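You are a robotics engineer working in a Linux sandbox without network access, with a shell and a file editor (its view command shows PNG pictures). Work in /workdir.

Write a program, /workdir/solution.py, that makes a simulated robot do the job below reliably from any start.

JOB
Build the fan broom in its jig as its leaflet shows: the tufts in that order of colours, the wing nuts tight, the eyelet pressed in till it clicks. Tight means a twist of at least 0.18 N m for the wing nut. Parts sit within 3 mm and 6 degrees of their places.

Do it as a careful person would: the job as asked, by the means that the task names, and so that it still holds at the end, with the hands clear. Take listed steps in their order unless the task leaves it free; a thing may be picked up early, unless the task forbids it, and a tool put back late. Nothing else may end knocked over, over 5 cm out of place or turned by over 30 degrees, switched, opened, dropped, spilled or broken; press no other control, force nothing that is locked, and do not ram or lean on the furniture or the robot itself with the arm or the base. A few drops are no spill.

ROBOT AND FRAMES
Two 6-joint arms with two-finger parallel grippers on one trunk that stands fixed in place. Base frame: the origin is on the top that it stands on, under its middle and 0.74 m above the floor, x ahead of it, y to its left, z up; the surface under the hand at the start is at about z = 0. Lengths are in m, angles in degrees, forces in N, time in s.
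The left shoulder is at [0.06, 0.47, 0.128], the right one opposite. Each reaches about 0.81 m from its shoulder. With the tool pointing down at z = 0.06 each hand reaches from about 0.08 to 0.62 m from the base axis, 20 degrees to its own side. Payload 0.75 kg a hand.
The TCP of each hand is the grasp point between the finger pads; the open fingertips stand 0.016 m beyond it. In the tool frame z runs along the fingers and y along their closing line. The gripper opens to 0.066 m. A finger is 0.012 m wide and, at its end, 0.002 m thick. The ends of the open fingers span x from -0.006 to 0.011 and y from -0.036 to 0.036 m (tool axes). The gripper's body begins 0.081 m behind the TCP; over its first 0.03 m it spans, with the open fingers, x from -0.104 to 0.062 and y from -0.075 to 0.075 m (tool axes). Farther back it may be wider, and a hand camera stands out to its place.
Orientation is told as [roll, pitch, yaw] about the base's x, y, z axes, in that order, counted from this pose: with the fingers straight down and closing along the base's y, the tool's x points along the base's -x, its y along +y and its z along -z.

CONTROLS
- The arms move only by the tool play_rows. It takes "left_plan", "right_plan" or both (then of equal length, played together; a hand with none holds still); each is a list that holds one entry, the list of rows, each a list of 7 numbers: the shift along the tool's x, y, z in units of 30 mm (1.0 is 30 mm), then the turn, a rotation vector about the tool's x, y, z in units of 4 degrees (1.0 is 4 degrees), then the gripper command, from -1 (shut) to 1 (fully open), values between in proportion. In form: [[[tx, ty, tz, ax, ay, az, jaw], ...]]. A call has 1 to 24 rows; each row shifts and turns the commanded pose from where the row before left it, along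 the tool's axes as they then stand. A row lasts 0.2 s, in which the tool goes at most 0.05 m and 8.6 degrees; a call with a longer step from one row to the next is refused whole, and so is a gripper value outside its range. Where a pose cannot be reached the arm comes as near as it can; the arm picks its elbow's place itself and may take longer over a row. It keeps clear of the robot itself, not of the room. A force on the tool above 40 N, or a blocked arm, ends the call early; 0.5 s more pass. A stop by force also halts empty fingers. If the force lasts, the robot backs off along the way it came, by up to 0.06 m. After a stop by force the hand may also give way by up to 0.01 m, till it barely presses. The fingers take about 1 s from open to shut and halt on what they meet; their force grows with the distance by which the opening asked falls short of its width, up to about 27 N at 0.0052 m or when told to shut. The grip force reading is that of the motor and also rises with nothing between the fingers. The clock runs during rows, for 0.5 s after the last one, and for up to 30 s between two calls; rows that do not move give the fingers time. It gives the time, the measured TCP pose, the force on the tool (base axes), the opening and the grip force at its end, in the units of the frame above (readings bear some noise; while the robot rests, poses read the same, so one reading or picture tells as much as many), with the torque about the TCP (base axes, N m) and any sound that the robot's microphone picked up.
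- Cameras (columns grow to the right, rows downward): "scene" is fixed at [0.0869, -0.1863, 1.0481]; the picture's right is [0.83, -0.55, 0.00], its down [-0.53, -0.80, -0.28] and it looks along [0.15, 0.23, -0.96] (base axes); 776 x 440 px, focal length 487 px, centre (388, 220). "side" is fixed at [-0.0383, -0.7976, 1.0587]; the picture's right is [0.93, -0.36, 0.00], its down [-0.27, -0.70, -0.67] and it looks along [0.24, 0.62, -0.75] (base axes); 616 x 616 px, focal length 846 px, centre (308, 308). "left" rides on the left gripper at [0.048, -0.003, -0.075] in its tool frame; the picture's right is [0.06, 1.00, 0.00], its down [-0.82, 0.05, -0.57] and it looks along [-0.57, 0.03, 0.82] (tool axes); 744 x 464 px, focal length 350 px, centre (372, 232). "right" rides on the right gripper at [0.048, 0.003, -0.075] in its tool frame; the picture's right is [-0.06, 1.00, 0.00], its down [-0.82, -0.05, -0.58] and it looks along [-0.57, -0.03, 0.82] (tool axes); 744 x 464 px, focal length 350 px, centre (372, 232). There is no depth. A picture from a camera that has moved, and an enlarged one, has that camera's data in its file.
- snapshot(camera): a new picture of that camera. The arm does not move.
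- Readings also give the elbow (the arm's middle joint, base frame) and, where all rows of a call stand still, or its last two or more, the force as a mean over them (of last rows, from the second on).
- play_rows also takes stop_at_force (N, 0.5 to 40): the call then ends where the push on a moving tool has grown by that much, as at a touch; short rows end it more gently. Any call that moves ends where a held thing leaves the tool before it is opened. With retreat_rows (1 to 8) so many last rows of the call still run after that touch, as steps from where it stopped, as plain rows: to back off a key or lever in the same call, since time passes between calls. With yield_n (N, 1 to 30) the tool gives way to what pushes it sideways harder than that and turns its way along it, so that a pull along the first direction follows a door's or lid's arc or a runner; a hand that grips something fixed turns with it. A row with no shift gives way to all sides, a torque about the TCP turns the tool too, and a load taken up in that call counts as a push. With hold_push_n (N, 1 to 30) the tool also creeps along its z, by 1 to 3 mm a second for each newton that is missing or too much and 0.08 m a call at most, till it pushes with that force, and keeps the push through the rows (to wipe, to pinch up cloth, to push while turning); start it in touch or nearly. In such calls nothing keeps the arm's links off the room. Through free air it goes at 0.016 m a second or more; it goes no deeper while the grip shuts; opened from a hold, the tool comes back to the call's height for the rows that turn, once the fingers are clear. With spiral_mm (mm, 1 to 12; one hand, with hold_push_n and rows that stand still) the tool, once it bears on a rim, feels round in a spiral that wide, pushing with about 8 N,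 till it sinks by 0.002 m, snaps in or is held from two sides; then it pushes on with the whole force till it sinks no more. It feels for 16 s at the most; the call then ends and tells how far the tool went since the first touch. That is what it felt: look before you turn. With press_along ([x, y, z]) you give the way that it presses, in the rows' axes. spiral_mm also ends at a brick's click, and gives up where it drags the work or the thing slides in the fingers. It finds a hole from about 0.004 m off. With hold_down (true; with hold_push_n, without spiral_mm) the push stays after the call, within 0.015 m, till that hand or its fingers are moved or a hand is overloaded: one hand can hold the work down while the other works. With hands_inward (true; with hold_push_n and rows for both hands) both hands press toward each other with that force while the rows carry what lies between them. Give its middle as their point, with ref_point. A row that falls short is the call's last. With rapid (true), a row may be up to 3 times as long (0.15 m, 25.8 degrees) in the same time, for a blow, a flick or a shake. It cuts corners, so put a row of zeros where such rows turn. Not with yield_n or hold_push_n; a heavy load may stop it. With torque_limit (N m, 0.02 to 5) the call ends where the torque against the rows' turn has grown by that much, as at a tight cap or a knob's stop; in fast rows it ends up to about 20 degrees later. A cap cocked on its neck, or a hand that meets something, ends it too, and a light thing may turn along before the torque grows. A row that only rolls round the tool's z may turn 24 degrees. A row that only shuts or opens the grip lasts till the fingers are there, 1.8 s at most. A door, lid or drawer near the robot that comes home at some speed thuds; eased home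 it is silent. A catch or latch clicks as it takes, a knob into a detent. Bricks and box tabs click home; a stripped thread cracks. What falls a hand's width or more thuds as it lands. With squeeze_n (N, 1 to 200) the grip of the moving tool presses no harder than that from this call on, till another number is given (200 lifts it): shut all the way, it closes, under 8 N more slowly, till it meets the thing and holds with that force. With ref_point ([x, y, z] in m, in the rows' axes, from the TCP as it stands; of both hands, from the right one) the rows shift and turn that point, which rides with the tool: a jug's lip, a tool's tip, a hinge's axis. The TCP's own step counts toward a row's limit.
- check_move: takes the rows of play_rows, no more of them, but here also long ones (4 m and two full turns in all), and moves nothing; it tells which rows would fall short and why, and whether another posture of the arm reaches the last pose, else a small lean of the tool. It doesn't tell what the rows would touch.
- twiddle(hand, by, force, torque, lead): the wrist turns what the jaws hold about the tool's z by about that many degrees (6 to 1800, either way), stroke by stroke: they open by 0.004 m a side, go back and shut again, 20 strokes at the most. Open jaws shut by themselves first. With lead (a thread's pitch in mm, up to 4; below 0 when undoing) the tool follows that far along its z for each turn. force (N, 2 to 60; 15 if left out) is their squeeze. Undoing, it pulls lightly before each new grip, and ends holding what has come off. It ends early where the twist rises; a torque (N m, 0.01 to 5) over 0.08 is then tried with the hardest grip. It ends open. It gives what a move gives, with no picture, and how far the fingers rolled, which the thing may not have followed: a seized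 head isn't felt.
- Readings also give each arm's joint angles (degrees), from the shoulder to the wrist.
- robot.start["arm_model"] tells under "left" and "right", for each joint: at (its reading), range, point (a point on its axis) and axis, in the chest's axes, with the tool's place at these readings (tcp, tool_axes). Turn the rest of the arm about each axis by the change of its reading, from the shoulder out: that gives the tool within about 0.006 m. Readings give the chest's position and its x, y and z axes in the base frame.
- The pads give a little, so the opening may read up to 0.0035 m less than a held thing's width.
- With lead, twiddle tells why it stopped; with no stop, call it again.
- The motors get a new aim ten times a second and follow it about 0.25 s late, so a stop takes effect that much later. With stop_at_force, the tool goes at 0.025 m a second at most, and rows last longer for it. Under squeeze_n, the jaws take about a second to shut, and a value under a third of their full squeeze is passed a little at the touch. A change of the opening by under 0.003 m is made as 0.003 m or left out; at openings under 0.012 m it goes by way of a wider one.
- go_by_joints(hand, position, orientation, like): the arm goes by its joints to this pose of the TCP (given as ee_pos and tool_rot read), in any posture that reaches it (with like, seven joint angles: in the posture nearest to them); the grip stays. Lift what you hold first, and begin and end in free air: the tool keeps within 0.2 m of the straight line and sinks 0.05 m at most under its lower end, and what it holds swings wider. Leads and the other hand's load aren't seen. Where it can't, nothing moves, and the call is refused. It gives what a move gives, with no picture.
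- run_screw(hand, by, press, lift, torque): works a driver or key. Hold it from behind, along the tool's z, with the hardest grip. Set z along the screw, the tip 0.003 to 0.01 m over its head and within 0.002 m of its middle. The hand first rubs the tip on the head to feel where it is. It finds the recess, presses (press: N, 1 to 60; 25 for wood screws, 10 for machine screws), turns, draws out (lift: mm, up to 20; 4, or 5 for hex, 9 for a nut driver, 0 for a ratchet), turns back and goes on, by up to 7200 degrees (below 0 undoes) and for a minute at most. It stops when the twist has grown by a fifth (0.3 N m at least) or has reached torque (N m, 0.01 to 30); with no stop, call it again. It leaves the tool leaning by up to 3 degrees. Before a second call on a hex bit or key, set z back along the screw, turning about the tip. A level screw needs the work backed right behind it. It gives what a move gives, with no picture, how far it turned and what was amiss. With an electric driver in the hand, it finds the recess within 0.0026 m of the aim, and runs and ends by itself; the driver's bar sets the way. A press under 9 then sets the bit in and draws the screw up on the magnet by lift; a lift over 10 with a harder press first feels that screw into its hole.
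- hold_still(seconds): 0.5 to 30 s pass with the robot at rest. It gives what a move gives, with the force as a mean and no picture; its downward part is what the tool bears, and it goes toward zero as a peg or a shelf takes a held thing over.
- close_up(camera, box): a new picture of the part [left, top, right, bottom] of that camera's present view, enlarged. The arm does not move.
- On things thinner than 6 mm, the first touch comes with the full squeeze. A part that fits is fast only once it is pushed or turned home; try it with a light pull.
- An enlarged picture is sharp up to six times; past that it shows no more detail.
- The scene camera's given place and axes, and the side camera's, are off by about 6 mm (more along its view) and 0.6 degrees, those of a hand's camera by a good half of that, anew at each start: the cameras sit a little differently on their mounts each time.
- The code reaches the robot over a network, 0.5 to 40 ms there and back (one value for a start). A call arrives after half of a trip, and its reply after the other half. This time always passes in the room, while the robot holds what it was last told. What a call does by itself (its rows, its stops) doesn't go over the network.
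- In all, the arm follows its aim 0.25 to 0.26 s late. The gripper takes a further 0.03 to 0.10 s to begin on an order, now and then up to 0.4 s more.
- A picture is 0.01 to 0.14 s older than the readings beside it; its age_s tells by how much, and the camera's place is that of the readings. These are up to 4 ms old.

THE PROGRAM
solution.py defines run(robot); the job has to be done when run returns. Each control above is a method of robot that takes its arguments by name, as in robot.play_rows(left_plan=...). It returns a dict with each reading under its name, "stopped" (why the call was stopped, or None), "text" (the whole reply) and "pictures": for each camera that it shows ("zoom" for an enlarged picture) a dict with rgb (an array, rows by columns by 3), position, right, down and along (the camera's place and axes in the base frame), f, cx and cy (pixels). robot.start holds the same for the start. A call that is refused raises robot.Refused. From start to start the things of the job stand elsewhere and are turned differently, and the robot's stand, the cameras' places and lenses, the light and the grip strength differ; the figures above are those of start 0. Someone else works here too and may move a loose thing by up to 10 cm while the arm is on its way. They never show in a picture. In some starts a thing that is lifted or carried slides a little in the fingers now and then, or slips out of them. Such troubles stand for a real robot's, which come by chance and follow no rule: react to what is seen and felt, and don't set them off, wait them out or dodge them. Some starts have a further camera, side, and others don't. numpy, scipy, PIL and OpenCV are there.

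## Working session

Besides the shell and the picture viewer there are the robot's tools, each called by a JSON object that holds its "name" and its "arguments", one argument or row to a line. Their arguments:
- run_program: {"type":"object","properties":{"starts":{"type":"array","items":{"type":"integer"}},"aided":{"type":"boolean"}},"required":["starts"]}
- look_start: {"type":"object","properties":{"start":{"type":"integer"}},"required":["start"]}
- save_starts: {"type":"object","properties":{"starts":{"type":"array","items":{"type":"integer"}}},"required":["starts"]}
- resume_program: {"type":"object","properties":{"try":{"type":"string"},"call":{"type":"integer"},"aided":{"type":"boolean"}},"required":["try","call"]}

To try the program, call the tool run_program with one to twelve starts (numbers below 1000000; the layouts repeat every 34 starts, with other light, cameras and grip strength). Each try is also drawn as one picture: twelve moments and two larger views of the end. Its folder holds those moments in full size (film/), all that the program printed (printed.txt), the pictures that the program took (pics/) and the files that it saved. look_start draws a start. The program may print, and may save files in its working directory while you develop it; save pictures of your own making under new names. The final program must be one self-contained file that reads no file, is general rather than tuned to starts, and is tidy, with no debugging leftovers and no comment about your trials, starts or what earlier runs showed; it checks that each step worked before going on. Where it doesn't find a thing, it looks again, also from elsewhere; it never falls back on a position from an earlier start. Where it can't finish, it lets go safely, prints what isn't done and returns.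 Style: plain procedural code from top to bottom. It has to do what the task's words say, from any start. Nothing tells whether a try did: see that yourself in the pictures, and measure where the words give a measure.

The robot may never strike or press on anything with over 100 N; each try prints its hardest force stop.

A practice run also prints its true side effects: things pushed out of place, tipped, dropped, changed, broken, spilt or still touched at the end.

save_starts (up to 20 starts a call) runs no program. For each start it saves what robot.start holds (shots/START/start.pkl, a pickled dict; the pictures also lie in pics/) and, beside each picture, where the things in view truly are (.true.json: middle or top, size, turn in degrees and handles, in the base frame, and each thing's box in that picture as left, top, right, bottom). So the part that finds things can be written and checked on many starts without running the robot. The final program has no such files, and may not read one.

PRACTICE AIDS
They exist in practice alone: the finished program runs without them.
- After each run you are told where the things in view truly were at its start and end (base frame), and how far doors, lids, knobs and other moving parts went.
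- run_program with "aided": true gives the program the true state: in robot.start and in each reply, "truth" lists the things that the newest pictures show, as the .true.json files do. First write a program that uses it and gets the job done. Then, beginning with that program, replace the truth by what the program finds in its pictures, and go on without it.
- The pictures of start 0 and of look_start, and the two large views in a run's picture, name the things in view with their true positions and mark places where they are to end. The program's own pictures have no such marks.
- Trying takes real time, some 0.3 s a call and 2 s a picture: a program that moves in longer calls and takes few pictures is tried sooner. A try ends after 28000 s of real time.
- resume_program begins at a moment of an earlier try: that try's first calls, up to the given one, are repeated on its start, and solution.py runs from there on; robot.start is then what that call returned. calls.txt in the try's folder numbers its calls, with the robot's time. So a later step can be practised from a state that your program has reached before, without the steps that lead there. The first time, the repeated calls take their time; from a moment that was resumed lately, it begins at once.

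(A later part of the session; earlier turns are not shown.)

```bash
cd /workdir; cat src/f_search.py src/g_plan.py
```

```text
# ---------------------------------------------------------------- recognising the parts

SHAPES = {'clamp': clamp_solids, 'washer': washer_solids, 'nut': nut_solids, 'eyelet': eyelet_solids}
MIDDLE = {'tuft': (0, 31, 0), 'clamp': (0, 101, 4.5), 'washer': (0, 0, 1.3), 'nut': (0, 0, 10), 'eyelet': (0, 0, 14)}
METAL = ('washer', 'nut', 'eyelet')
# The ways a part can rest on a level face, each with the span of headings over which it looks different.
RESTS = {'tuft': [(shift(0, -31, 7), 360)], 'clamp': [(shift(0, -101), 360)], 'washer': [(np.eye(4), 1)],
         'nut': [(np.eye(4), 180), (shift(0, 10, 7) @ turn('x', 90), 360)],
         'eyelet': [(np.eye(4), 1), (shift(0, 14, 11.5) @ turn('x', 90), 360), (shift(z=21) @ turn('x', 180), 1)]}


def make_part(kind, colour=None, seat=None):
    solids = tuft_solids(colour) if kind == 'tuft' else SHAPES[kind]()
    model = make_model(solids, *{'tuft': (2, DULL, .5), 'clamp': (3, DULL)}.get(kind, [1]))
    pieces = {'tuft': [corners for corners, _ in solids], 'clamp': arc(73, 129, 54, 0, 9, 4)}.get(kind, [model['corners']])
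    return dict(kind=kind, colour=colour, solids=solids, model=model, pieces=pieces, seat=seat,
                pose=None, last=None, done=False)


def middle_of(part, pose=None):
    return apply(part['pose'] if pose is None else pose, MIDDLE[part['kind']])


def alike(part, pose):
    """The poses in which the part looks the same as in this one."""
    step = {'washer': 15, 'eyelet': 15, 'nut': 180}.get(part['kind'], 360)
    return [pose @ turn('z', angle) for angle in range(0, 360, step)]


def hulls(parts):
    return [faces(apply(part['pose'], piece)) for part in parts if part['pose'] is not None for piece in part['pieces']]


def floors(point, radius):
    """The heights of the level faces within this radius of a point, the highest first."""
    clamps = [part for part in PARTS if part['done'] and part['kind'] == 'clamp']
    levels = [(CLAMP_TOP, hulls(clamps))] * len(clamps)
    levels += [(z, [solid for solid in ROOM['fittings'] if solid_top(solid) > z - 1]) for z in (HANDLE_TOP, 12)]
    return [z for z, solids in levels if distance(solids, np.array([(*point[:2], z - 1)]))[0] < radius] + [0]


def solid_top(solid):
    return -solid[solid[:, 2].argmax(), 3]


def on_level(pic, pixels, height):
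    """Where the rays through these pixels meet the level plane at this height."""
    rays = np.c_[(pixels - pic['centre']) / pic['f'], np.ones(len(pixels))] @ pic['pose'][:3, :3].T
    return pic['pose'][:3, 3] + rays * (height - pic['pose'][2, 3]) / rays[:, 2:]


def edge_field(rgb, seen, softness):
    """Each cell's edge as a complex number: up to 1 long, at twice the angle of the edge's normal."""
    down, across = np.gradient(np.log(cv2.GaussianBlur(rgb, (0, 0), .6) + 12), axis=(0, 1))
    field = ((across + 1j * down) ** 2).sum(2)
    return field / (np.abs(field) + softness ** 2) * cv2.erode(seen.astype(np.uint8), np.ones((3, 3)))


def standouts(pic, area, height):
    """Small grey things with edges in many directions, the plainest first."""
    rgb, seen, places = top_view(pic, area, height, 2)
    field = edge_field(rgb, seen, .08) * likeness(cv2.GaussianBlur(rgb, (0, 0), 1), STEEL, .12)
    size, real, imaginary = (cv2.GaussianBlur(np.float32(a), (0, 0), 4) for a in (np.abs(field), field.real, field.imag))
    score = size - np.hypot(real, imaginary)
    peaks = (score == cv2.dilate(score, np.ones((13, 13)))) & (score > .08)
    return places[peaks][np.argsort(-score[peaks])]


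def match_outline(pic, model, poses, middle, radius, extent, cell):
    """For each pose, the best match of the model's outline with the picture, shifted by up to the radius, as (score, pose)."""
    steps, half, whole = round(radius / cell), round(extent / cell), dict(pic, free=np.ones_like(pic['free']))
    area = np.repeat(middle[:2], 2) + np.tile((-steps - half, steps + half + .5), 2) * cell
    field, size = edge_field(*top_view(pic, area, middle[2], cell)[:2], .04), 2 * steps + 1
    for pose in poses:
        shown, normals, _ = outline(model, whole, pose)
        if len(shown) > 10:
            pixels = project(pic, model['points'][shown], pose)[0]
            at, ahead = ((on_level(pic, p, middle[2]) - middle) @ (1, 1j, 0) / cell for p in (pixels, pixels + normals[:, ::-1] * (1, -1)))
            columns, rows = (np.clip(a.round(), -half, half).astype(int) + half for a in (at.real, at.imag))
            weights = -np.exp(-2j * np.angle(ahead - at)) / len(shown)
            score = sum((field[v:v + size, u:u + size] * w).real for u, v, w in zip(columns, rows, weights))
            v, u = np.unravel_index(score.argmax(), score.shape)
            yield score[v, u], shift((u - steps) * cell, (v - steps) * cell) @ pose


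def spot_metal(pic, part, point, radius):
    """The best match of a metal part near this point, as (score, pose)."""
    best = (0., None)
    for floor in floors(point, radius + 12):
        middle = on_level(pic, project(pic, point[None])[0], floor + 8)[0]
        poses = (flat(*middle[:2], yaw, floor) @ rest for rest, span in RESTS[part['kind']] for yaw in range(0, span, 10))
        for score, pose in match_outline(pic, part['model'], poses, middle, radius, 28, .5 if pic['camera'] in HANDS else 1):
            if score > best[0] and floors(middle_of(part, pose), 7)[0] == floor:
                best = score, pose
    return best


def spot_coloured(pic, part, area, floor=0):
    """Matches of a tuft's binding or of the clamp by their colour, as (score, pose), the best first."""
    colour, rest, cell = part['solids'][0][1], RESTS[part['kind']][0][0], 2.5
    coloured = [corners for corners, material in part['solids'] if material == colour]
    radius = norm(apply(rest, np.vstack(coloured))[:, :2], axis=1).max() + 14
    rgb, seen, places = top_view(pic, np.add(area, np.array([-1, 1, -1, 1]) * radius), floor + 8, cell)

    def stencil(yaw):
        inner = paint(coloured, turn('z', yaw) @ rest, radius, cell)
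        around = cv2.dilate(inner, np.ones((9, 9))) - cv2.dilate(inner, np.ones((3, 3)))
        inner = cv2.erode(inner, np.ones((2, 2)))
        return [inner / inner.sum() - around / around.sum()]

    score, yaws = best_matches([np.where(seen, likeness(rgb, colour, .17), .35)], stencil, range(0, 360, 5))
    score *= ((places[..., :2] >= area[::2]) & (places[..., :2] <= area[1::2])).all(2)
    while score.max() > .35:
        peak = np.unravel_index(score.argmax(), score.shape)
        poses = [flat(*places[peak][:2], yaws[peak] + flip, floor) @ rest for flip in (0, 180)]
        yield score[peak], max(poses, key=lambda pose: straw_at(pic, pose)) if part['kind'] == 'tuft' else poses[0]
        score[norm(places - places[peak], axis=2) < radius] = 0


def straw_at(pic, pose):
    """How much the picture looks like straw, in colour and grain, where a tuft in this pose has its straw."""
    x, y = np.meshgrid(np.arange(-12, 12.1, .75), np.arange(64, 110, 1.5))
    pixels = project(pic, np.stack([x, y, np.full(x.shape, 3.)], -1), pose)[0]
    seen = cv2.erode(in_view(pic, pixels).astype(np.uint8), np.ones((3, 3))) > 0
    if (seen & (np.abs(x) < 4)).sum() < 30:
        return .6
    rgb = sample(pic['rgb'], np.clip(pixels, -9, 9999))
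    along, across = np.minimum(np.abs(np.gradient(np.log(rgb.mean(2) + 12))), .15)
    return 20 * (across - along)[seen].mean() + likeness(rgb, STRAW, .08)[seen & (np.abs(x) < 4)].mean()


def fit_part(pic, part, guess, doubt, tilt=1., height=2.5):
    """A part's pose fitted to the picture, and the share of its outline that fits."""
    middle = middle_of(part, guess)
    reaches = np.array((2, 1.2, .6, .3, 0)) * doubt * pic['f'] / project(pic, middle)[1]
    doubts = doubt, doubt, height, tilt, tilt, 2 * doubt
    pose, share, count = fit_model(part['model'], pic, guess, doubts, reaches, shift(*middle))[:3]
    return pose, share * (count > 20)


def fit_coloured(pic, part, guess, **doubts):
    """The pose of a tuft or the clamp that lies about where it is guessed, or None."""
    area = np.repeat(middle_of(part, guess)[:2], 2) + (-20, 20, -20, 20)
    spots = spot_coloured(pic, part, area, (guess @ inv(RESTS[part['kind']][0][0]))[2, 3])
    fits = (fit_part(pic, part, pose, 4, **doubts) for pose in [pose for _, pose in itertools.islice(spots, 1)] + [guess])
    return next((pose for pose, share in fits if share > .5), None)


def levelled(part, pose):
    """The pose with the height and lean of the rest that it is near, if it is near one."""
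    floor = floors(middle_of(part, pose), 7)[0]
    for (rest, _), same in itertools.product(RESTS[part['kind']], alike(part, pose)):
        place = same @ inv(rest)
        if place[2, 2] > .991 and abs(place[2, 3] - floor) < 5:
            return flat(*(middle_of(part, pose)[:2]), heading(place), floor) @ rest
    return pose


def is_dark(pic, part, pose):
    """Whether the part is much darker than what lies around it, as the eyelet is."""
    corners, middle = apply(pose, part['model']['corners']), middle_of(part, pose)
    inner, outer = (sample(pic['rgb'], project(pic, points[None])[0]).mean(2)
                    for points in (middle + (corners - middle) * .8, np.c_[circle(32, middle[:2], 32), np.zeros(32)]))
    return np.median(inner) < .5 * np.median(outer)


def recognise(pic, point, radius, parts):
    """Which of these metal parts is near this point, as (score, kind, pose); a score under 1 means none."""
    best = (0., None, None)
    for kind, part in {part['kind']: part for part in parts}.items():
        score, pose = spot_metal(pic, part, point, radius)
        if score > .3 and is_dark(pic, part, pose) == (kind == 'eyelet'):
            pose, share = fit_part(pic, part, pose, 2)
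            best = max(best, (score + share - .15 * (kind == 'washer'), kind, pose), key=lambda match: match[0])
    return best


# ---------------------------------------------------------------- searching the table

def table_cells():
    """Points of the table top where a part can lie."""
    x, y = np.meshgrid(np.arange(-90, ROOM['jig'][0, 3] + 380, 20.), ROOM['jig'][1, 3] + np.arange(-535, 710, 20.))
    cells = np.c_[x.ravel(), y.ravel(), np.full(x.size, 9.)]
    reached = np.min([norm(cells[:, :2] - shoulder(hand)[:2], axis=1) for hand in HANDS], 0) < 740
    return cells[reached & (distance(ROOM['tall'], cells) > 0)]


def in_sight(lens, points, solids):
    """Which points the camera sees well, from above and past these solids."""
    pixels, depth = project(lens, points)
    rays = lens['pose'][:3, 3] - points
    good = in_view(lens, pixels) & (depth > 20) & (norm(rays[:, :2], axis=1) < 1.2 * rays[:, 2])
    for share in (0, .05, .12, .25, .5):
        good[good] = distance(solids, points[good] + rays[good] * share) > 0
    return good


def scan(camera, cells):
    """Take a picture and enter the missing parts that it shows among these cells."""
    pic = take(camera)
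    screens = ROOM['tall'] + [faces(arm_hull(hand)) for hand in HANDS if hand != camera]
    shown = in_sight(pic, cells, screens)
    if not shown.any():
        return
    area = np.c_[cells[shown, :2].min(0) - 15, cells[shown, :2].max(0) + 15].ravel()

    def is_new(point, kind):
        known = hulls(part for part in PARTS if not part['done'] or kind == part['kind'])
        return (norm(cells[:, :2] - point[:2], axis=1).min() < 25 and in_sight(pic, point[None], screens)[0]
                and sum(norm(point[:2] - place[:2]) < 12 for what, place in ROOM['mistakes'] if what == kind) <= (camera in HANDS)
                and (not known or distance(known, point[None])[0] > 2))

    def enter(score, kind, pose):
        for part in missing(kind)[:1]:
            if score > 1.05 and is_new(middle_of(part, pose), kind):
                part['pose'] = levelled(part, pose)

    for part in sorted(missing('clamp', 'tuft'), key=lambda part: part['kind']):
        part['pose'] = next((pose for score, pose in spot_coloured(pic, part, area)
                             if score > .5 and is_new(middle_of(part, pose), part['kind'])), None)
    closes, doubtful = [], []
    for point in [point for point in standouts(pic, area, 9) if is_new(point, None)][:40]:
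        if missing(*METAL) and is_new(point, None):
            around = point + prism(circle(32, corners=4), 0, 0)
            if not any(in_view(close, project(close, around)[0]).all() for close in closes):
                closes.append(take_close(camera, around, 8))
            close = max(closes, key=lambda close: in_view(close, project(close, around)[0]).sum())
            doubtful.append(recognise(close, point, 14, missing(*METAL)))
            if doubtful[-1][0] > 1.4:
                enter(*doubtful.pop())
    for match in sorted(doubtful, key=lambda match: -match[0]):
        enter(*match)


def missing(*kinds):
    return [part for part in PARTS if part['pose'] is None and part['kind'] in kinds]


def sweep(cells, height):
    """Bring a hand's camera over these cells, view by view; gives that hand each time."""
    views = []
    for hand in HANDS:
        lens = dict(CAMERA[hand], pose=ARM[hand]['mount'], free=CAMERA[hand]['free'].copy())
        hide_fingers(lens, np.eye(4), FULL_OPEN)
        lens['free'] = cv2.erode(lens['free'], np.ones((61, 61)), borderValue=0)
        for angle, radius, turned, pitch in itertools.product(range(-60, 125, 15), (220, 320, 420, 500), (0, 90, -90), (0, 22)):
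            pose = flat(*shoulder(hand)[:2], angle * SIGN[hand], height) @ shift(radius) @ pointing(turned, pitch)
            if is_free(hand, pose, 25):
                views.append((hand, pose, in_sight(dict(lens, pose=pose @ ARM[hand]['mount']), cells, ROOM['tall'])))
    left, chosen = np.ones(len(cells), bool), []
    while views:
        hand, pose, seen = max(views, key=lambda view: (view[2] & left).sum())
        if (seen & left).sum() < 4:
            break
        left &= ~seen
        chosen.append((hand, pose))
    for hand in sorted(HANDS, key=lambda hand: (hand == 'left') != bool(missing('tuft'))):
        for pose in [pose for who, pose in chosen if who == hand]:
            ARM[hand]['jaw'] = FULL_OPEN
            take_turn(hand)
            travel(hand, pose)
            yield hand


def cameras(near):
    """Ever new views of the table as (camera, cells): around a point first, then from the fixed cameras, then all over."""
    cells = table_cells()
    if near is not None:
        around = cells[norm(cells[:, :2] - near[:2], axis=1) < 135]
        yield from ((hand, around) for hand in sweep(around, 170))
    cells = cells[distance(ROOM['low'][1:], cells) > 0]
    for hand in HANDS:
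        park(hand)
    yield from ((camera, cells) for camera in ROOM['fixed'])
    yield from ((hand, cells) for hand in sweep(cells, 260))


def search(parts, near=None):
    """Look till these parts are found."""
    for camera, cells in cameras(near):
        scan(camera, cells)
        if all(part['pose'] is not None for part in parts):
            return True
    ROOM['mistakes'] = []
    return False


# ---------------------------------------------------------------- choosing holds and resting places

DETOUR = 4.


def grip(point, depth, width, spare, yaw, pitch, roll=0, cost=0., seats=True, frame=np.eye(4)):
    """A way to hold a part: the tool's pose on it, with the fingertips so deep beyond the point they press on."""
    return dict(pose=shift(*point) @ frame @ pointing(yaw, pitch, roll) @ shift(-TIP[0], 0, depth - TIP[2]), depth=depth,
                width=width, opening=min(FULL_OPEN, width + 2 * spare), cost=cost + (roll / 12) ** 2, seats=seats)


HOLDS = {
    'tuft': [grip((0, along, 0), depth, 13.8, spare, yaw, pitch, roll, cost + 1.5 * (yaw > 0), along > 40)
             for along, depth, spare, cost in ((48, 3.5, 5.5, 0), (54, 2.5, 2.5, 4), (12, 2.5, 2.5, 6), (70, 2.5, 2.5, 12))
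             for yaw in (90, -90) for pitch in range(-30, 31, 10) for roll in (-16, -8, 0, 8, 16)],
    'clamp': [grip((*polar(101, angle), 4.5), 2.5, 56, 5, yaw - angle, pitch, cost=abs(angle) / 4)
              for angle in (0, -20, 20) for yaw in (0, 180) for pitch in range(-18, 19, 6)],
    'washer': [grip((0, 0, 1.3), 3, 22, 6, 90, pitch, cost=.3 * (pitch < 0)) for pitch in range(-24, 41, 8)]
    + [grip((0, 0, 1.3), 1.1, 22, spare, 90, 0, cost=12 - spare) for spare in (6, 2.5)],
    'nut': [grip((0, 0, 5), 2.5, 14, 7, 0, pitch) for pitch in range(-25, 26, 5)]
    + [grip((0, 0, 16), 3, 36, spare, 90, pitch, cost=7 - spare, seats=False) for spare in (7, 3) for pitch in range(-135, 136, 5)]
    + [grip((0, 0, 9), 2, 12, 9, yaw, pitch, cost=3, seats=False, frame=turn('x', 90)) for yaw in (0, 180) for pitch in range(-30, 31, 10)],
    'eyelet': [grip((0, 0, 17), 3, 23, spare, 90, pitch, cost=6 - spare, seats=abs(pitch) < 45)
               for spare in (6, 2.5) for pitch in [*range(-40, 41, 8), *range(50, 311, 10)]]}
TIPPING = {'nut': 20, 'eyelet': 10}


def obstacles(without):
    """The jig and all the parts but one."""
    return ROOM['fittings'] + hulls(part for part in PARTS if part is not without)


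def seated_hulls(parts):
    """The room that these parts will take up in the jig."""
    return hulls(dict(part, pose=ROOM['jig'] @ part['seat']) for part in parts)


def effort(hand, pose, opening, solids):
    """How awkward it is to work at this pose of the tool, and to come and go; infinite where it cannot be done."""
    joints = []
    for stop in (pose, shift(z=28) @ pose, pose @ shift(z=-45)):
        joints.append(joints_for(hand, stop))
        if joints[-1] is None:
            return np.inf
    points = np.vstack([BODY, finger_points(opening)])
    heights = apply(pose, points[:, :3])[:, 2] - points[:, 3]
    far = min(heights[:len(BODY)].min(), clearance(hand, joints[0], ROOM['tall'], points))
    if heights.min() < .1 or far < 6:
        return np.inf
    room = distance(solids, apply(pose, points[:, :3])) - 1.2 * points[:, 3]
    near = room.min()
    if near < -2 or room[points[:, 2] > TIP[2] - 1].min() < .3:
        return np.inf
    stretch = max(0, 60 - min(q[2] for q in joints)) / 14
    tightness = 3 / (max(near, 0) + .5) + 10 * max(-near, 0) + 20 / far
    return (lean(pose) / 20) ** 2 + stretch ** 2 + tightness + (max(abs(q[5]) for q in joints) / 160) ** 8


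def easiest(grasps, poses, solids, bound=np.inf):
    """The cheapest of some (cost, hand, hold) at one of some (cost, pose) of the part, as (cost, hand, hold, pose)."""
    best = (bound, None, None, None)
    for cost, hand, hold, *_ in grasps:
        for extra, pose in poses:
            down = -pose[2, :3] @ hold['pose'][:3, 2]
            if down > .5 and cost + extra + 16 * (1 - down) < best[0]:
                total = cost + extra + effort(hand, pose @ hold['pose'], hold['opening'], solids)
                best = (total, hand, hold, pose) if total < best[0] else best
    return best


def usable(holds, poses, solids):
    """Each hand and hold that can be used at one of these poses of the part, as (cost, hand, hold, pose), easiest first."""
    found = [easiest([(hold['cost'], hand, hold)], [(0, pose) for pose in poses], solids) for hand in HANDS for hold in holds]
    return sorted((grasp for grasp in found if grasp[1]), key=lambda grasp: grasp[0])


def is_in_the_way(part):
    """Whether the parts that go in before this one would hem it in."""
    before = seated_hulls(itertools.takewhile(lambda other: other is not part, PARTS))
    if part['pose'] is None or not before or distance(before, middle_of(part)[None])[0] > 150:
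        return False
    now, later = ([grasp[0] for grasp in usable(HOLDS[part['kind']], alike(part, part['pose']), solids)] + [99]
                  for solids in (obstacles(part), obstacles(part) + before))
    return later[0] > now[0] + 1.5


def resting_places(part, hands, near, solids):
    """Poses in which the part can be put down on the table, free of all else and handy for these hands."""
    cells, solids = table_cells(), solids + ROOM['tall']
    room = distance(solids, cells)
    reach = np.array([norm(cells[:, :2] - shoulder(hand)[:2], axis=1) for hand in hands])
    cost = (np.maximum(reach - 470, 0) + np.maximum(280 - reach, 0)).sum(0) / 30 + norm(cells - near, axis=1) / 200
    cost = np.where((room > 30) & (cells[:, 0] > 40), cost + 250 / np.maximum(room, 1), np.inf)
    spots = 0
    while cost.min() < np.inf and spots < 12:
        spot, poses = cells[cost.argmin()], []
        for rest, span in RESTS[part['kind']][:2]:
            footprint = (np.argwhere(paint([corners for corners, _ in part['solids']], rest, 180, 6))[:, ::-1] - 30) * 6.
            places = [flat(*spot[:2], yaw) for yaw in range(0, span, 20)]
            poses += [place @ rest for place in places
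                      if distance(solids, apply(place, np.c_[footprint, np.full(len(footprint), 5)])).min() > 10]
        cost[norm(cells - spot, axis=1) < (45 if poses else 5)] = np.inf
        spots += bool(poses)
        yield from poses


def releases(part, rest):
    """The (cost, pose) in which the part can be let go so that it comes to this rest."""
    most = TIPPING.get(part['kind'], 0) * (lean(rest) < 1)
    return [((tip / 8) ** 2, shift(z=7 * np.sin(np.radians(abs(tip)))) @ pose @ turn('x', tip))
            for tip in sorted(range(-most, most + 1, 5), key=abs) for pose in alike(part, rest)]


def plan(part, seats, aside=False):
    """The next move of a part, straight to a seat or to a rest from which that is easier.

    Gives the hand, the hold, the part's pose as that hold counts it, the pose to bring it to, and whether that is a seat.
    """
    solids, holds = obstacles(part), HOLDS[part['kind']]
    takes = usable(holds, alike(part, part['pose']), solids)
    gives = usable([hold for hold in holds if hold['seats']], seats, solids)
    if not takes or not gives:
        raise Trouble(f'no hold on the {part["kind"]} is within reach')
    best = min(((take[0] + give[0] - take[2]['cost'], *take[1:], give[3], True) for take in takes for give in gives
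                if take[1] == give[1] and take[2] is give[2] and not aside), key=lambda move: move[0], default=(np.inf,))
    least = DETOUR + takes[0][0] + gives[0][0]
    later = solids + seated_hulls(PARTS)
    for rest in resting_places(part, {takes[0][1], gives[0][1]}, middle_of(part), later) if best[0] > least + 2 else ():
        bound = best[0] - DETOUR - takes[0][0]
        onward = easiest(gives[:24], [(0, pose) for pose in alike(part, rest)], later, min(bound, 90 + lean(rest) / 9))[0]
        cost, hand, hold, release = easiest(takes, releases(part, rest), solids, best[0] - DETOUR - onward)
        if hand and onward < bound:
            start = next(take[3] for take in takes if take[1] == hand and take[2] is hold)
            best = DETOUR + onward + cost, hand, hold, start, release, False
    if best[0] == np.inf:
        raise Trouble(f'no way was found to carry the {part["kind"]}')
    ROOM['plan cost'] = best[0]
    return best[1:]
```

```bash
cd /workdir; cat src/h_handle.py
```

```text
# ---------------------------------------------------------------- picking up and putting down

# How high over its seat a part begins to go in, and how high it is let go.
SEATING = {'tuft': (13., .5), 'clamp': (21.3, 1.5), 'washer': (12.3, 5.5), 'nut': (4., -1.), 'eyelet': (10.5, 0.)}
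# How far the plate and the clamp can move against the stock.
PLAY = np.array([1.5, 2, 1, 1.2, 1, .6])
# Where to aim, try by try, outward and sideways from the shoulder. A soft arm that presses down slides outward.
AIMS = ((-.2, 0), (-1.1, 0), (.8, 0), (-.2, 1), (-.2, -1), (-2, 0), (-1.1, 1.3), (-1.1, -1.3))


def name(part):
    return {BLUE: 'blue ', YELLOW: 'yellow ', RED: 'red ', GREEN: 'green ', None: ''}[part['colour']] + part['kind']


def offset(part, pose, other):
    """How far the part's middle lies off between two of its poses, and how far it is turned."""
    return norm(middle_of(part, pose) - middle_of(part, other)), norm(untwist(inv(pose) @ other)[3:])


def close_look(hand, part, pose, margin):
    return take_close(hand, apply(pose, part['model']['points']), margin)


def forget(part, reason):
    """Note that the part is not where it was thought to be."""
    part.update(last=middle_of(part), pose=None, done=False)
    raise Trouble(f'the {name(part)} {reason}')


def find_again(hand, part):
    """Look for the part about where it should lie."""
    pic, middle = close_look(hand, part, part['pose'], 22), middle_of(part)
    if part['kind'] in METAL:
        score, _, pose = recognise(pic, middle, 16, [part])
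        pose = pose if score > .9 else None
    else:
        pose = fit_coloured(pic, part, part['pose'])
    if pose is None:
        ROOM['mistakes'].append((part['kind'], middle))
        forget(part, 'was not where it had been seen')
    part['pose'] = min(alike(part, levelled(part, pose)), key=lambda same: offset(part, same, part['pose'])[1])


def pick(hand, part, hold):
    """Take hold of the part and lift it; tells whether it lay as planned."""
    arm, planned = ARM[hand], part['pose']
    take_turn(hand)
    arm['jaw'] = FULL_OPEN
    travel(hand, planned @ hold['pose'] @ shift(z=-45))
    find_again(hand, part)
    moved = max(offset(part, planned, part['pose']))
    before, now = (effort(hand, pose @ hold['pose'], hold['opening'], obstacles(part)) for pose in (planned, part['pose']))
    if moved > 14 or (moved > 2 and now > before + 3):
        return False
    arm['jaw'] = min(FULL_OPEN, hold['opening'] + 14)
    go(hand, part['pose'] @ hold['pose'] @ shift(z=-20), 20, 1.5)
    pose, share = fit_part(close_look(hand, part, part['pose'], 8), part, part['pose'], 2)
    if share < .4:
        forget(part, 'was gone when the hand came down')
    jaws(hand, hold['opening'])
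    goal = shift(z=-1.5 * (hold['depth'] < 1.5)) @ pose @ hold['pose']
    slide(hand, goal @ shift(z=-3), 5)
    settle(hand, goal, .8, 4)
    jaws(hand, 0)
    if not hold['width'] - 5 < arm['width'] < hold['width'] + 3:
        back_off(hand, hold['opening'])
        raise Trouble(f'the fingers missed the {name(part)}')
    held = inv(tool(hand)) @ pose
    arm.update(part=part, hold=hold)
    note_held(hand, shift(y=-apply(held @ hold['pose'], TIP)[1]) @ held)
    slide(hand, shift(z=20) @ tool(hand), 7)
    look_in_hand(hand)
    return True


def note_held(hand, held):
    corners = apply(held, np.vstack(ARM[hand]['part']['pieces'])[::2])
    ARM[hand].update(held=held, load=np.c_[corners, np.zeros(len(corners))])


def is_holding(hand):
    return ARM[hand]['part'] is not None and ARM[hand]['width'] > ARM[hand]['hold']['width'] - 6


def look_in_hand(hand):
    """See how the part sits in the fingers; it may have slid."""
    arm, part = ARM[hand], ARM[hand]['part']
    if not is_holding(hand):
        raise Trouble(f'the {name(part)} slipped out of the fingers')
    pic = close_look(hand, part, tool(hand) @ arm['held'], 10)
    note_held(hand, inv(pic['tool']) @ track(pic, part, pic['tool'] @ arm['held'], pic['tool'] @ shift(TIP[0], 0, TIP[2] - arm['hold']['depth'])))


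def track(pic, part, known, pinch):
    """The pose of a held part, which can only have slid and turned about the pinch; the known one if the picture is unclear."""
    reaches = np.array((3, 1.5, .7, 0) if part['kind'] in METAL else (9, 6, 3, 0)) * pic['f'] / 100
    expected, best = max(len(outline(part['model'], pic, known)[0]), 25), (.3, known)
    for x, z, angle in itertools.product((0, -5, 5), (0, 4), (0, -15, 15, -35, 35)):
        guess = pinch @ shift(x, 0, z) @ turn('y', angle) @ inv(pinch) @ known
        pose, share, count = fit_model(part['model'], pic, guess, (3, .5, 1.5, 1.5, 6, 2), reaches, pinch)[:3]
        best = max(best, (min(share, count / expected) - .12 * bool(x or z or angle), pose), key=lambda fit: fit[0])
        if best[0] > .62:
            break
    return best[1]


def back_off(hand, opening):
    """Let go and draw the hand back."""
    jaws(hand, opening)
    ARM[hand].update(load=np.zeros((0, 4)), part=None)
    pose = tool(hand)
    path = straight(hand, pose, pose @ shift(z=-45), 10) or raised(hand, pose)
    if path:
        glide(hand, path)
    jaws(hand, FULL_OPEN)


def put_down(hand, release):
    """Set the held part down on the table in this pose."""
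    arm, part = ARM[hand], ARM[hand]['part']
    travel(hand, shift(z=15) @ release @ inv(arm['held']))
    look_in_hand(hand)
    goal = shift(z=-.5) @ release @ inv(arm['held'])
    slide(hand, shift(z=4) @ goal, 4)
    slide(hand, goal, 2)
    part['pose'] = tool(hand) @ arm['held']
    back_off(hand, arm['hold']['opening'])
    find_again(hand, part)


def put_aside(hand):
    """Put what the hand holds back where it lay on the table, or else at the handiest free place."""
    arm, part = ARM[hand], ARM[hand]['part']
    solids = obstacles(part)
    rests = [(0, part['pose'])] if distance(ROOM['low'][1:], middle_of(part)[None])[0] > 0 else []
    rests += [(8, rest) for rest in resting_places(part, [hand], tool(hand)[:3, 3], solids + seated_hulls(PARTS))]
    poses = [(detour + cost + rise, shift(z=rise) @ release) for rise in (0, 3, 6, 12) for detour, rest in rests
             for cost, release in releases(part, rest)]
    for held in (arm['held'], inv(arm['hold']['pose'])):
        release = easiest([(0, hand, dict(arm['hold'], pose=inv(held)))], poses, solids)[3]
        if release is not None:
            travel(hand, shift(z=15) @ release @ inv(held))
            slide(hand, release @ inv(held), 3)
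            break
    part['pose'] = tool(hand) @ arm['held']
    back_off(hand, arm['hold']['opening'])


def recover():
    """After a trouble, put down what a hand still holds, or note where it fell."""
    for hand in HANDS:
        arm, part = ARM[hand], ARM[hand]['part']
        if part is not None:
            jaws(hand, 0)
            if is_holding(hand):
                put_aside(hand)
            else:
                part.update(last=middle_of(part, tool(hand) @ arm['held']), pose=None)
                arm.update(load=np.zeros((0, 4)), part=None)


# ---------------------------------------------------------------- fitting the parts into the jig

def look_at_seat(hand, seat, guess, play=1.):
    """The stock's pose as the hand's camera has it, about this seat; it may have moved by so much in its jig."""
    pic, part = take(hand), ARM[hand]['part']
    for piece in part['pieces'] if part else ():
        hide(pic, pic['tool'] @ ARM[hand]['held'], piece, 5)
    doubt = np.r_[3, 3, 2, .5, .5, .5, play * PLAY / 2]
    pose, share, _, _, found = fit_model(ROOM['model'], pic, guess, doubt, (14, 8, 4, 3), guess @ shift(*seat[:3, 3]), play=ROOM['play'])
    if share < .4:
        return guess
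    ROOM['play'] = np.clip(found, -PLAY, PLAY)
    return pose


def find_mark(hand, jig):
    """How far the stud or the hole that the held part is meant for lies off its place."""
    part = ARM[hand]['part']
    if part['kind'] == 'eyelet':
        top, model = HANDLE_TOP, make_model([(prism(circle(6.5, corners=32), HANDLE_TOP - .02, HANDLE_TOP), HOLE)], .5, BROWN)
    else:
        top, model = STUD_TOP, make_model([(stud_solid(STUD_TOP - 8, corners=24), STEEL)], .5, DULL)
    place = jig @ shift(*(STUDS[1] if part['kind'] == 'clamp' else part['seat'][:2, 3]))
    pic = take_close(hand, apply(place, model['points']), 8)
    score, pose = next(match_outline(pic, model, [place], apply(place, (0, 0, top)), 3.5, 12, .15), (0, None))
    return shift(*(inv(place) @ pose)[:2, 3]) if score > .45 else np.eye(4)


def look_past(hand, seat):
    """Hold the part beside and over its seat, so that the camera sees that; gives the stock's pose and the seat in it."""
    arm, part = ARM[hand], ARM[hand]['part']
    above = ROOM['jig'] @ shift(0, 30 * (part['kind'] == 'clamp'), SEATING[part['kind']][0]) @ seat @ inv(arm['held'])
    back = -np.r_[above[:2, 0], 0] * (part['kind'] != 'tuft')
    poses = [shift(*(back * way + (0, 0, height))) @ above for way, height in ((24, 17), (14, 24), (0, 36), (0, 17))]
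    travel(hand, next((pose for pose in poses if joints_for(hand, pose) is not None), poses[0]))
    look_in_hand(hand)
    jig = look_at_seat(hand, seat, ROOM['jig'])
    return jig, seat if part['kind'] == 'tuft' else find_mark(hand, jig) @ seat


def held_off(hand, pose, q=None):
    """How far the held part's foot is from where it would be in this pose, and how far it is turned from it."""
    arm = ARM[hand]
    now, foot = forward(hand, (arm['q'] if q is None else q) + arm['offsets']) @ arm['held'], (0, MIDDLE[arm['part']['kind']][1], 0)
    return np.r_[apply(now, foot) - apply(pose, foot), wrap(heading(now) - heading(pose))]


def sink(hand, goal, drop):
    """Let the held part down by so much, towards a pose.

    Friction spoils every turning back, so shoulder and elbow only go on as they went; waist and wrist make up for the miss.
    """
    arm, steering = ARM[hand], np.eye(6)[[0, 4, 5]]
    end = inverse(hand, shift(z=-drop) @ tool(hand)) - arm['offsets']
    miss, *others = (held_off(hand, goal, q)[[0, 1, 3]] for q in (end, *(end + steering)))
    step = end - arm['q'] - .7 * np.clip(miss @ inv(others - miss), (-.6, -1.2, -3), (.6, 1.2, 3)) @ steering
    sent = inverse(hand, arm['sent'])
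    sent[[0, 5]] = (arm['q'] + FRICTION * np.clip(step / FINE, -1, 1))[[0, 5]]
    play(hand, [forward(hand, sent + step)])


def lower(hand, goal):
    """Lower the held part step by step, till it has come to this pose or sticks."""
    lag, left = 0, held_off(hand, goal)[2]
    while left > .8 and lag < 6:
        drop = np.clip(left, 1.5, 2.5)
        sink(hand, goal, drop)
        before, left = left, held_off(hand, goal)[2]
        lag = max(0, lag + drop - (before - left))


def try_seat(hand, seat, aim):
    """One try at getting the held part into its seat; gives the stock's pose and the seat in it, or None."""
    arm, part = ARM[hand], ARM[hand]['part']
    entry, release = SEATING[part['kind']]
    jig, seat = look_past(hand, seat)
    short = seat @ shift(y=4) if part['kind'] == 'tuft' else seat
    aimed = shift(*apply(turn('z', bearing(hand, tool(hand)[:3, 3])), (*aim, 0)))

    def straight_to(height):
        return shift(z=height - held_off(hand, jig @ short)[2]) @ tool(hand)

    slide(hand, shift(z=entry + 21) @ jig @ short @ inv(arm['held']), 8)
    slide(hand, straight_to(entry + 15), 2.5)
    for height in (10, 4.5, -5):
        lower(hand, aimed @ shift(z=entry + height) @ jig @ short)
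        look_in_hand(hand)
        jig = look_at_seat(hand, seat, jig, .1)
    if held_off(hand, jig @ short)[2] > entry - 2.3 or lean(tool(hand) @ arm['held']) > 12:
        slide(hand, straight_to(entry + 12), 4)
        return None
    if release < entry - 6:
        lower(hand, straight_to(release) @ arm['held'])
    if part['kind'] == 'tuft':
        slide(hand, shift(z=release) @ jig @ seat @ shift(y=-3) @ inv(arm['held']), 2)
    return jig, seat


def insert(hand, planned):
    """Bring the held part to its seat, in about the planned pose, and let go there; tells whether it sits."""
    arm, part = ARM[hand], ARM[hand]['part']
    seat = shift(z=-SEATING[part['kind']][1]) @ inv(ROOM['jig']) @ planned
    jig, seat = next(filter(None, (try_seat(hand, seat, aim) for aim in AIMS)), (None, None))
    if jig is None:
        raise Trouble(f'the {name(part)} would not go in')
    part['pose'] = jig @ seat
    back_off(hand, min(arm['hold']['opening'], arm['hold']['width'] + 11))
    return check_seat(hand, part, seat, jig)


def check_seat(hand, part, seat, jig):
    """See whether the part sits in its seat, and if so make it a part of the jig."""
    jig = look_at_seat(hand, seat, jig)
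    if part['kind'] in METAL:
        pose, share = fit_part(close_look(hand, part, jig @ seat, 6), part, jig @ seat, 1.5, 2)
        pose = pose if share > .35 else None
    else:
        pose = fit_coloured(close_look(hand, part, jig @ seat, 15), part, jig @ seat, height=.7)
    if pose is None:
        forget(part, 'was not seen in its seat')
    off, turned = offset(part, pose, jig @ seat)
    part['pose'] = ROOM['jig'] @ inv(jig) @ pose
    part['done'] = off < 2.8 and lean(pose) < 6 if part['kind'] in METAL else off < 2.2 and turned < 4
    rebuild_jig()
    return part['done']


def rebuild_jig():
    """The jig's model with the parts that sit in it."""
    solids = jig_solids()
    for part in (part for part in PARTS if part['done']):
        if part['kind'] == 'clamp':
            solids += [(apply(part['seat'], corners), material) for corners, material in part['solids']]
        else:
            solids += [(apply(inv(ROOM['jig']) @ part['pose'], piece), UNSURE) for piece in part['pieces']]
    ROOM['model'] = make_model(solids, 3)


def bring(part, aside=False):
    """One move of a part, to its seat or to a better place on the table; tells whether that was all that is needed."""
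    if part['pose'] is None and not search([part], part['last']):
        raise Trouble(f'the {name(part)} was not found')
    release = shift(z=SEATING[part['kind']][1]) @ ROOM['jig'] @ part['seat']
    seats = [release @ turn('z', angle) for angle in range(0, 360, 15 if part['kind'] in METAL else 360)]
    hand, hold, part['pose'], goal, seating = plan(part, seats, aside)
    if not pick(hand, part, hold):
        return False
    if seating:
        return insert(hand, goal)
    put_down(hand, goal)
    return aside
```

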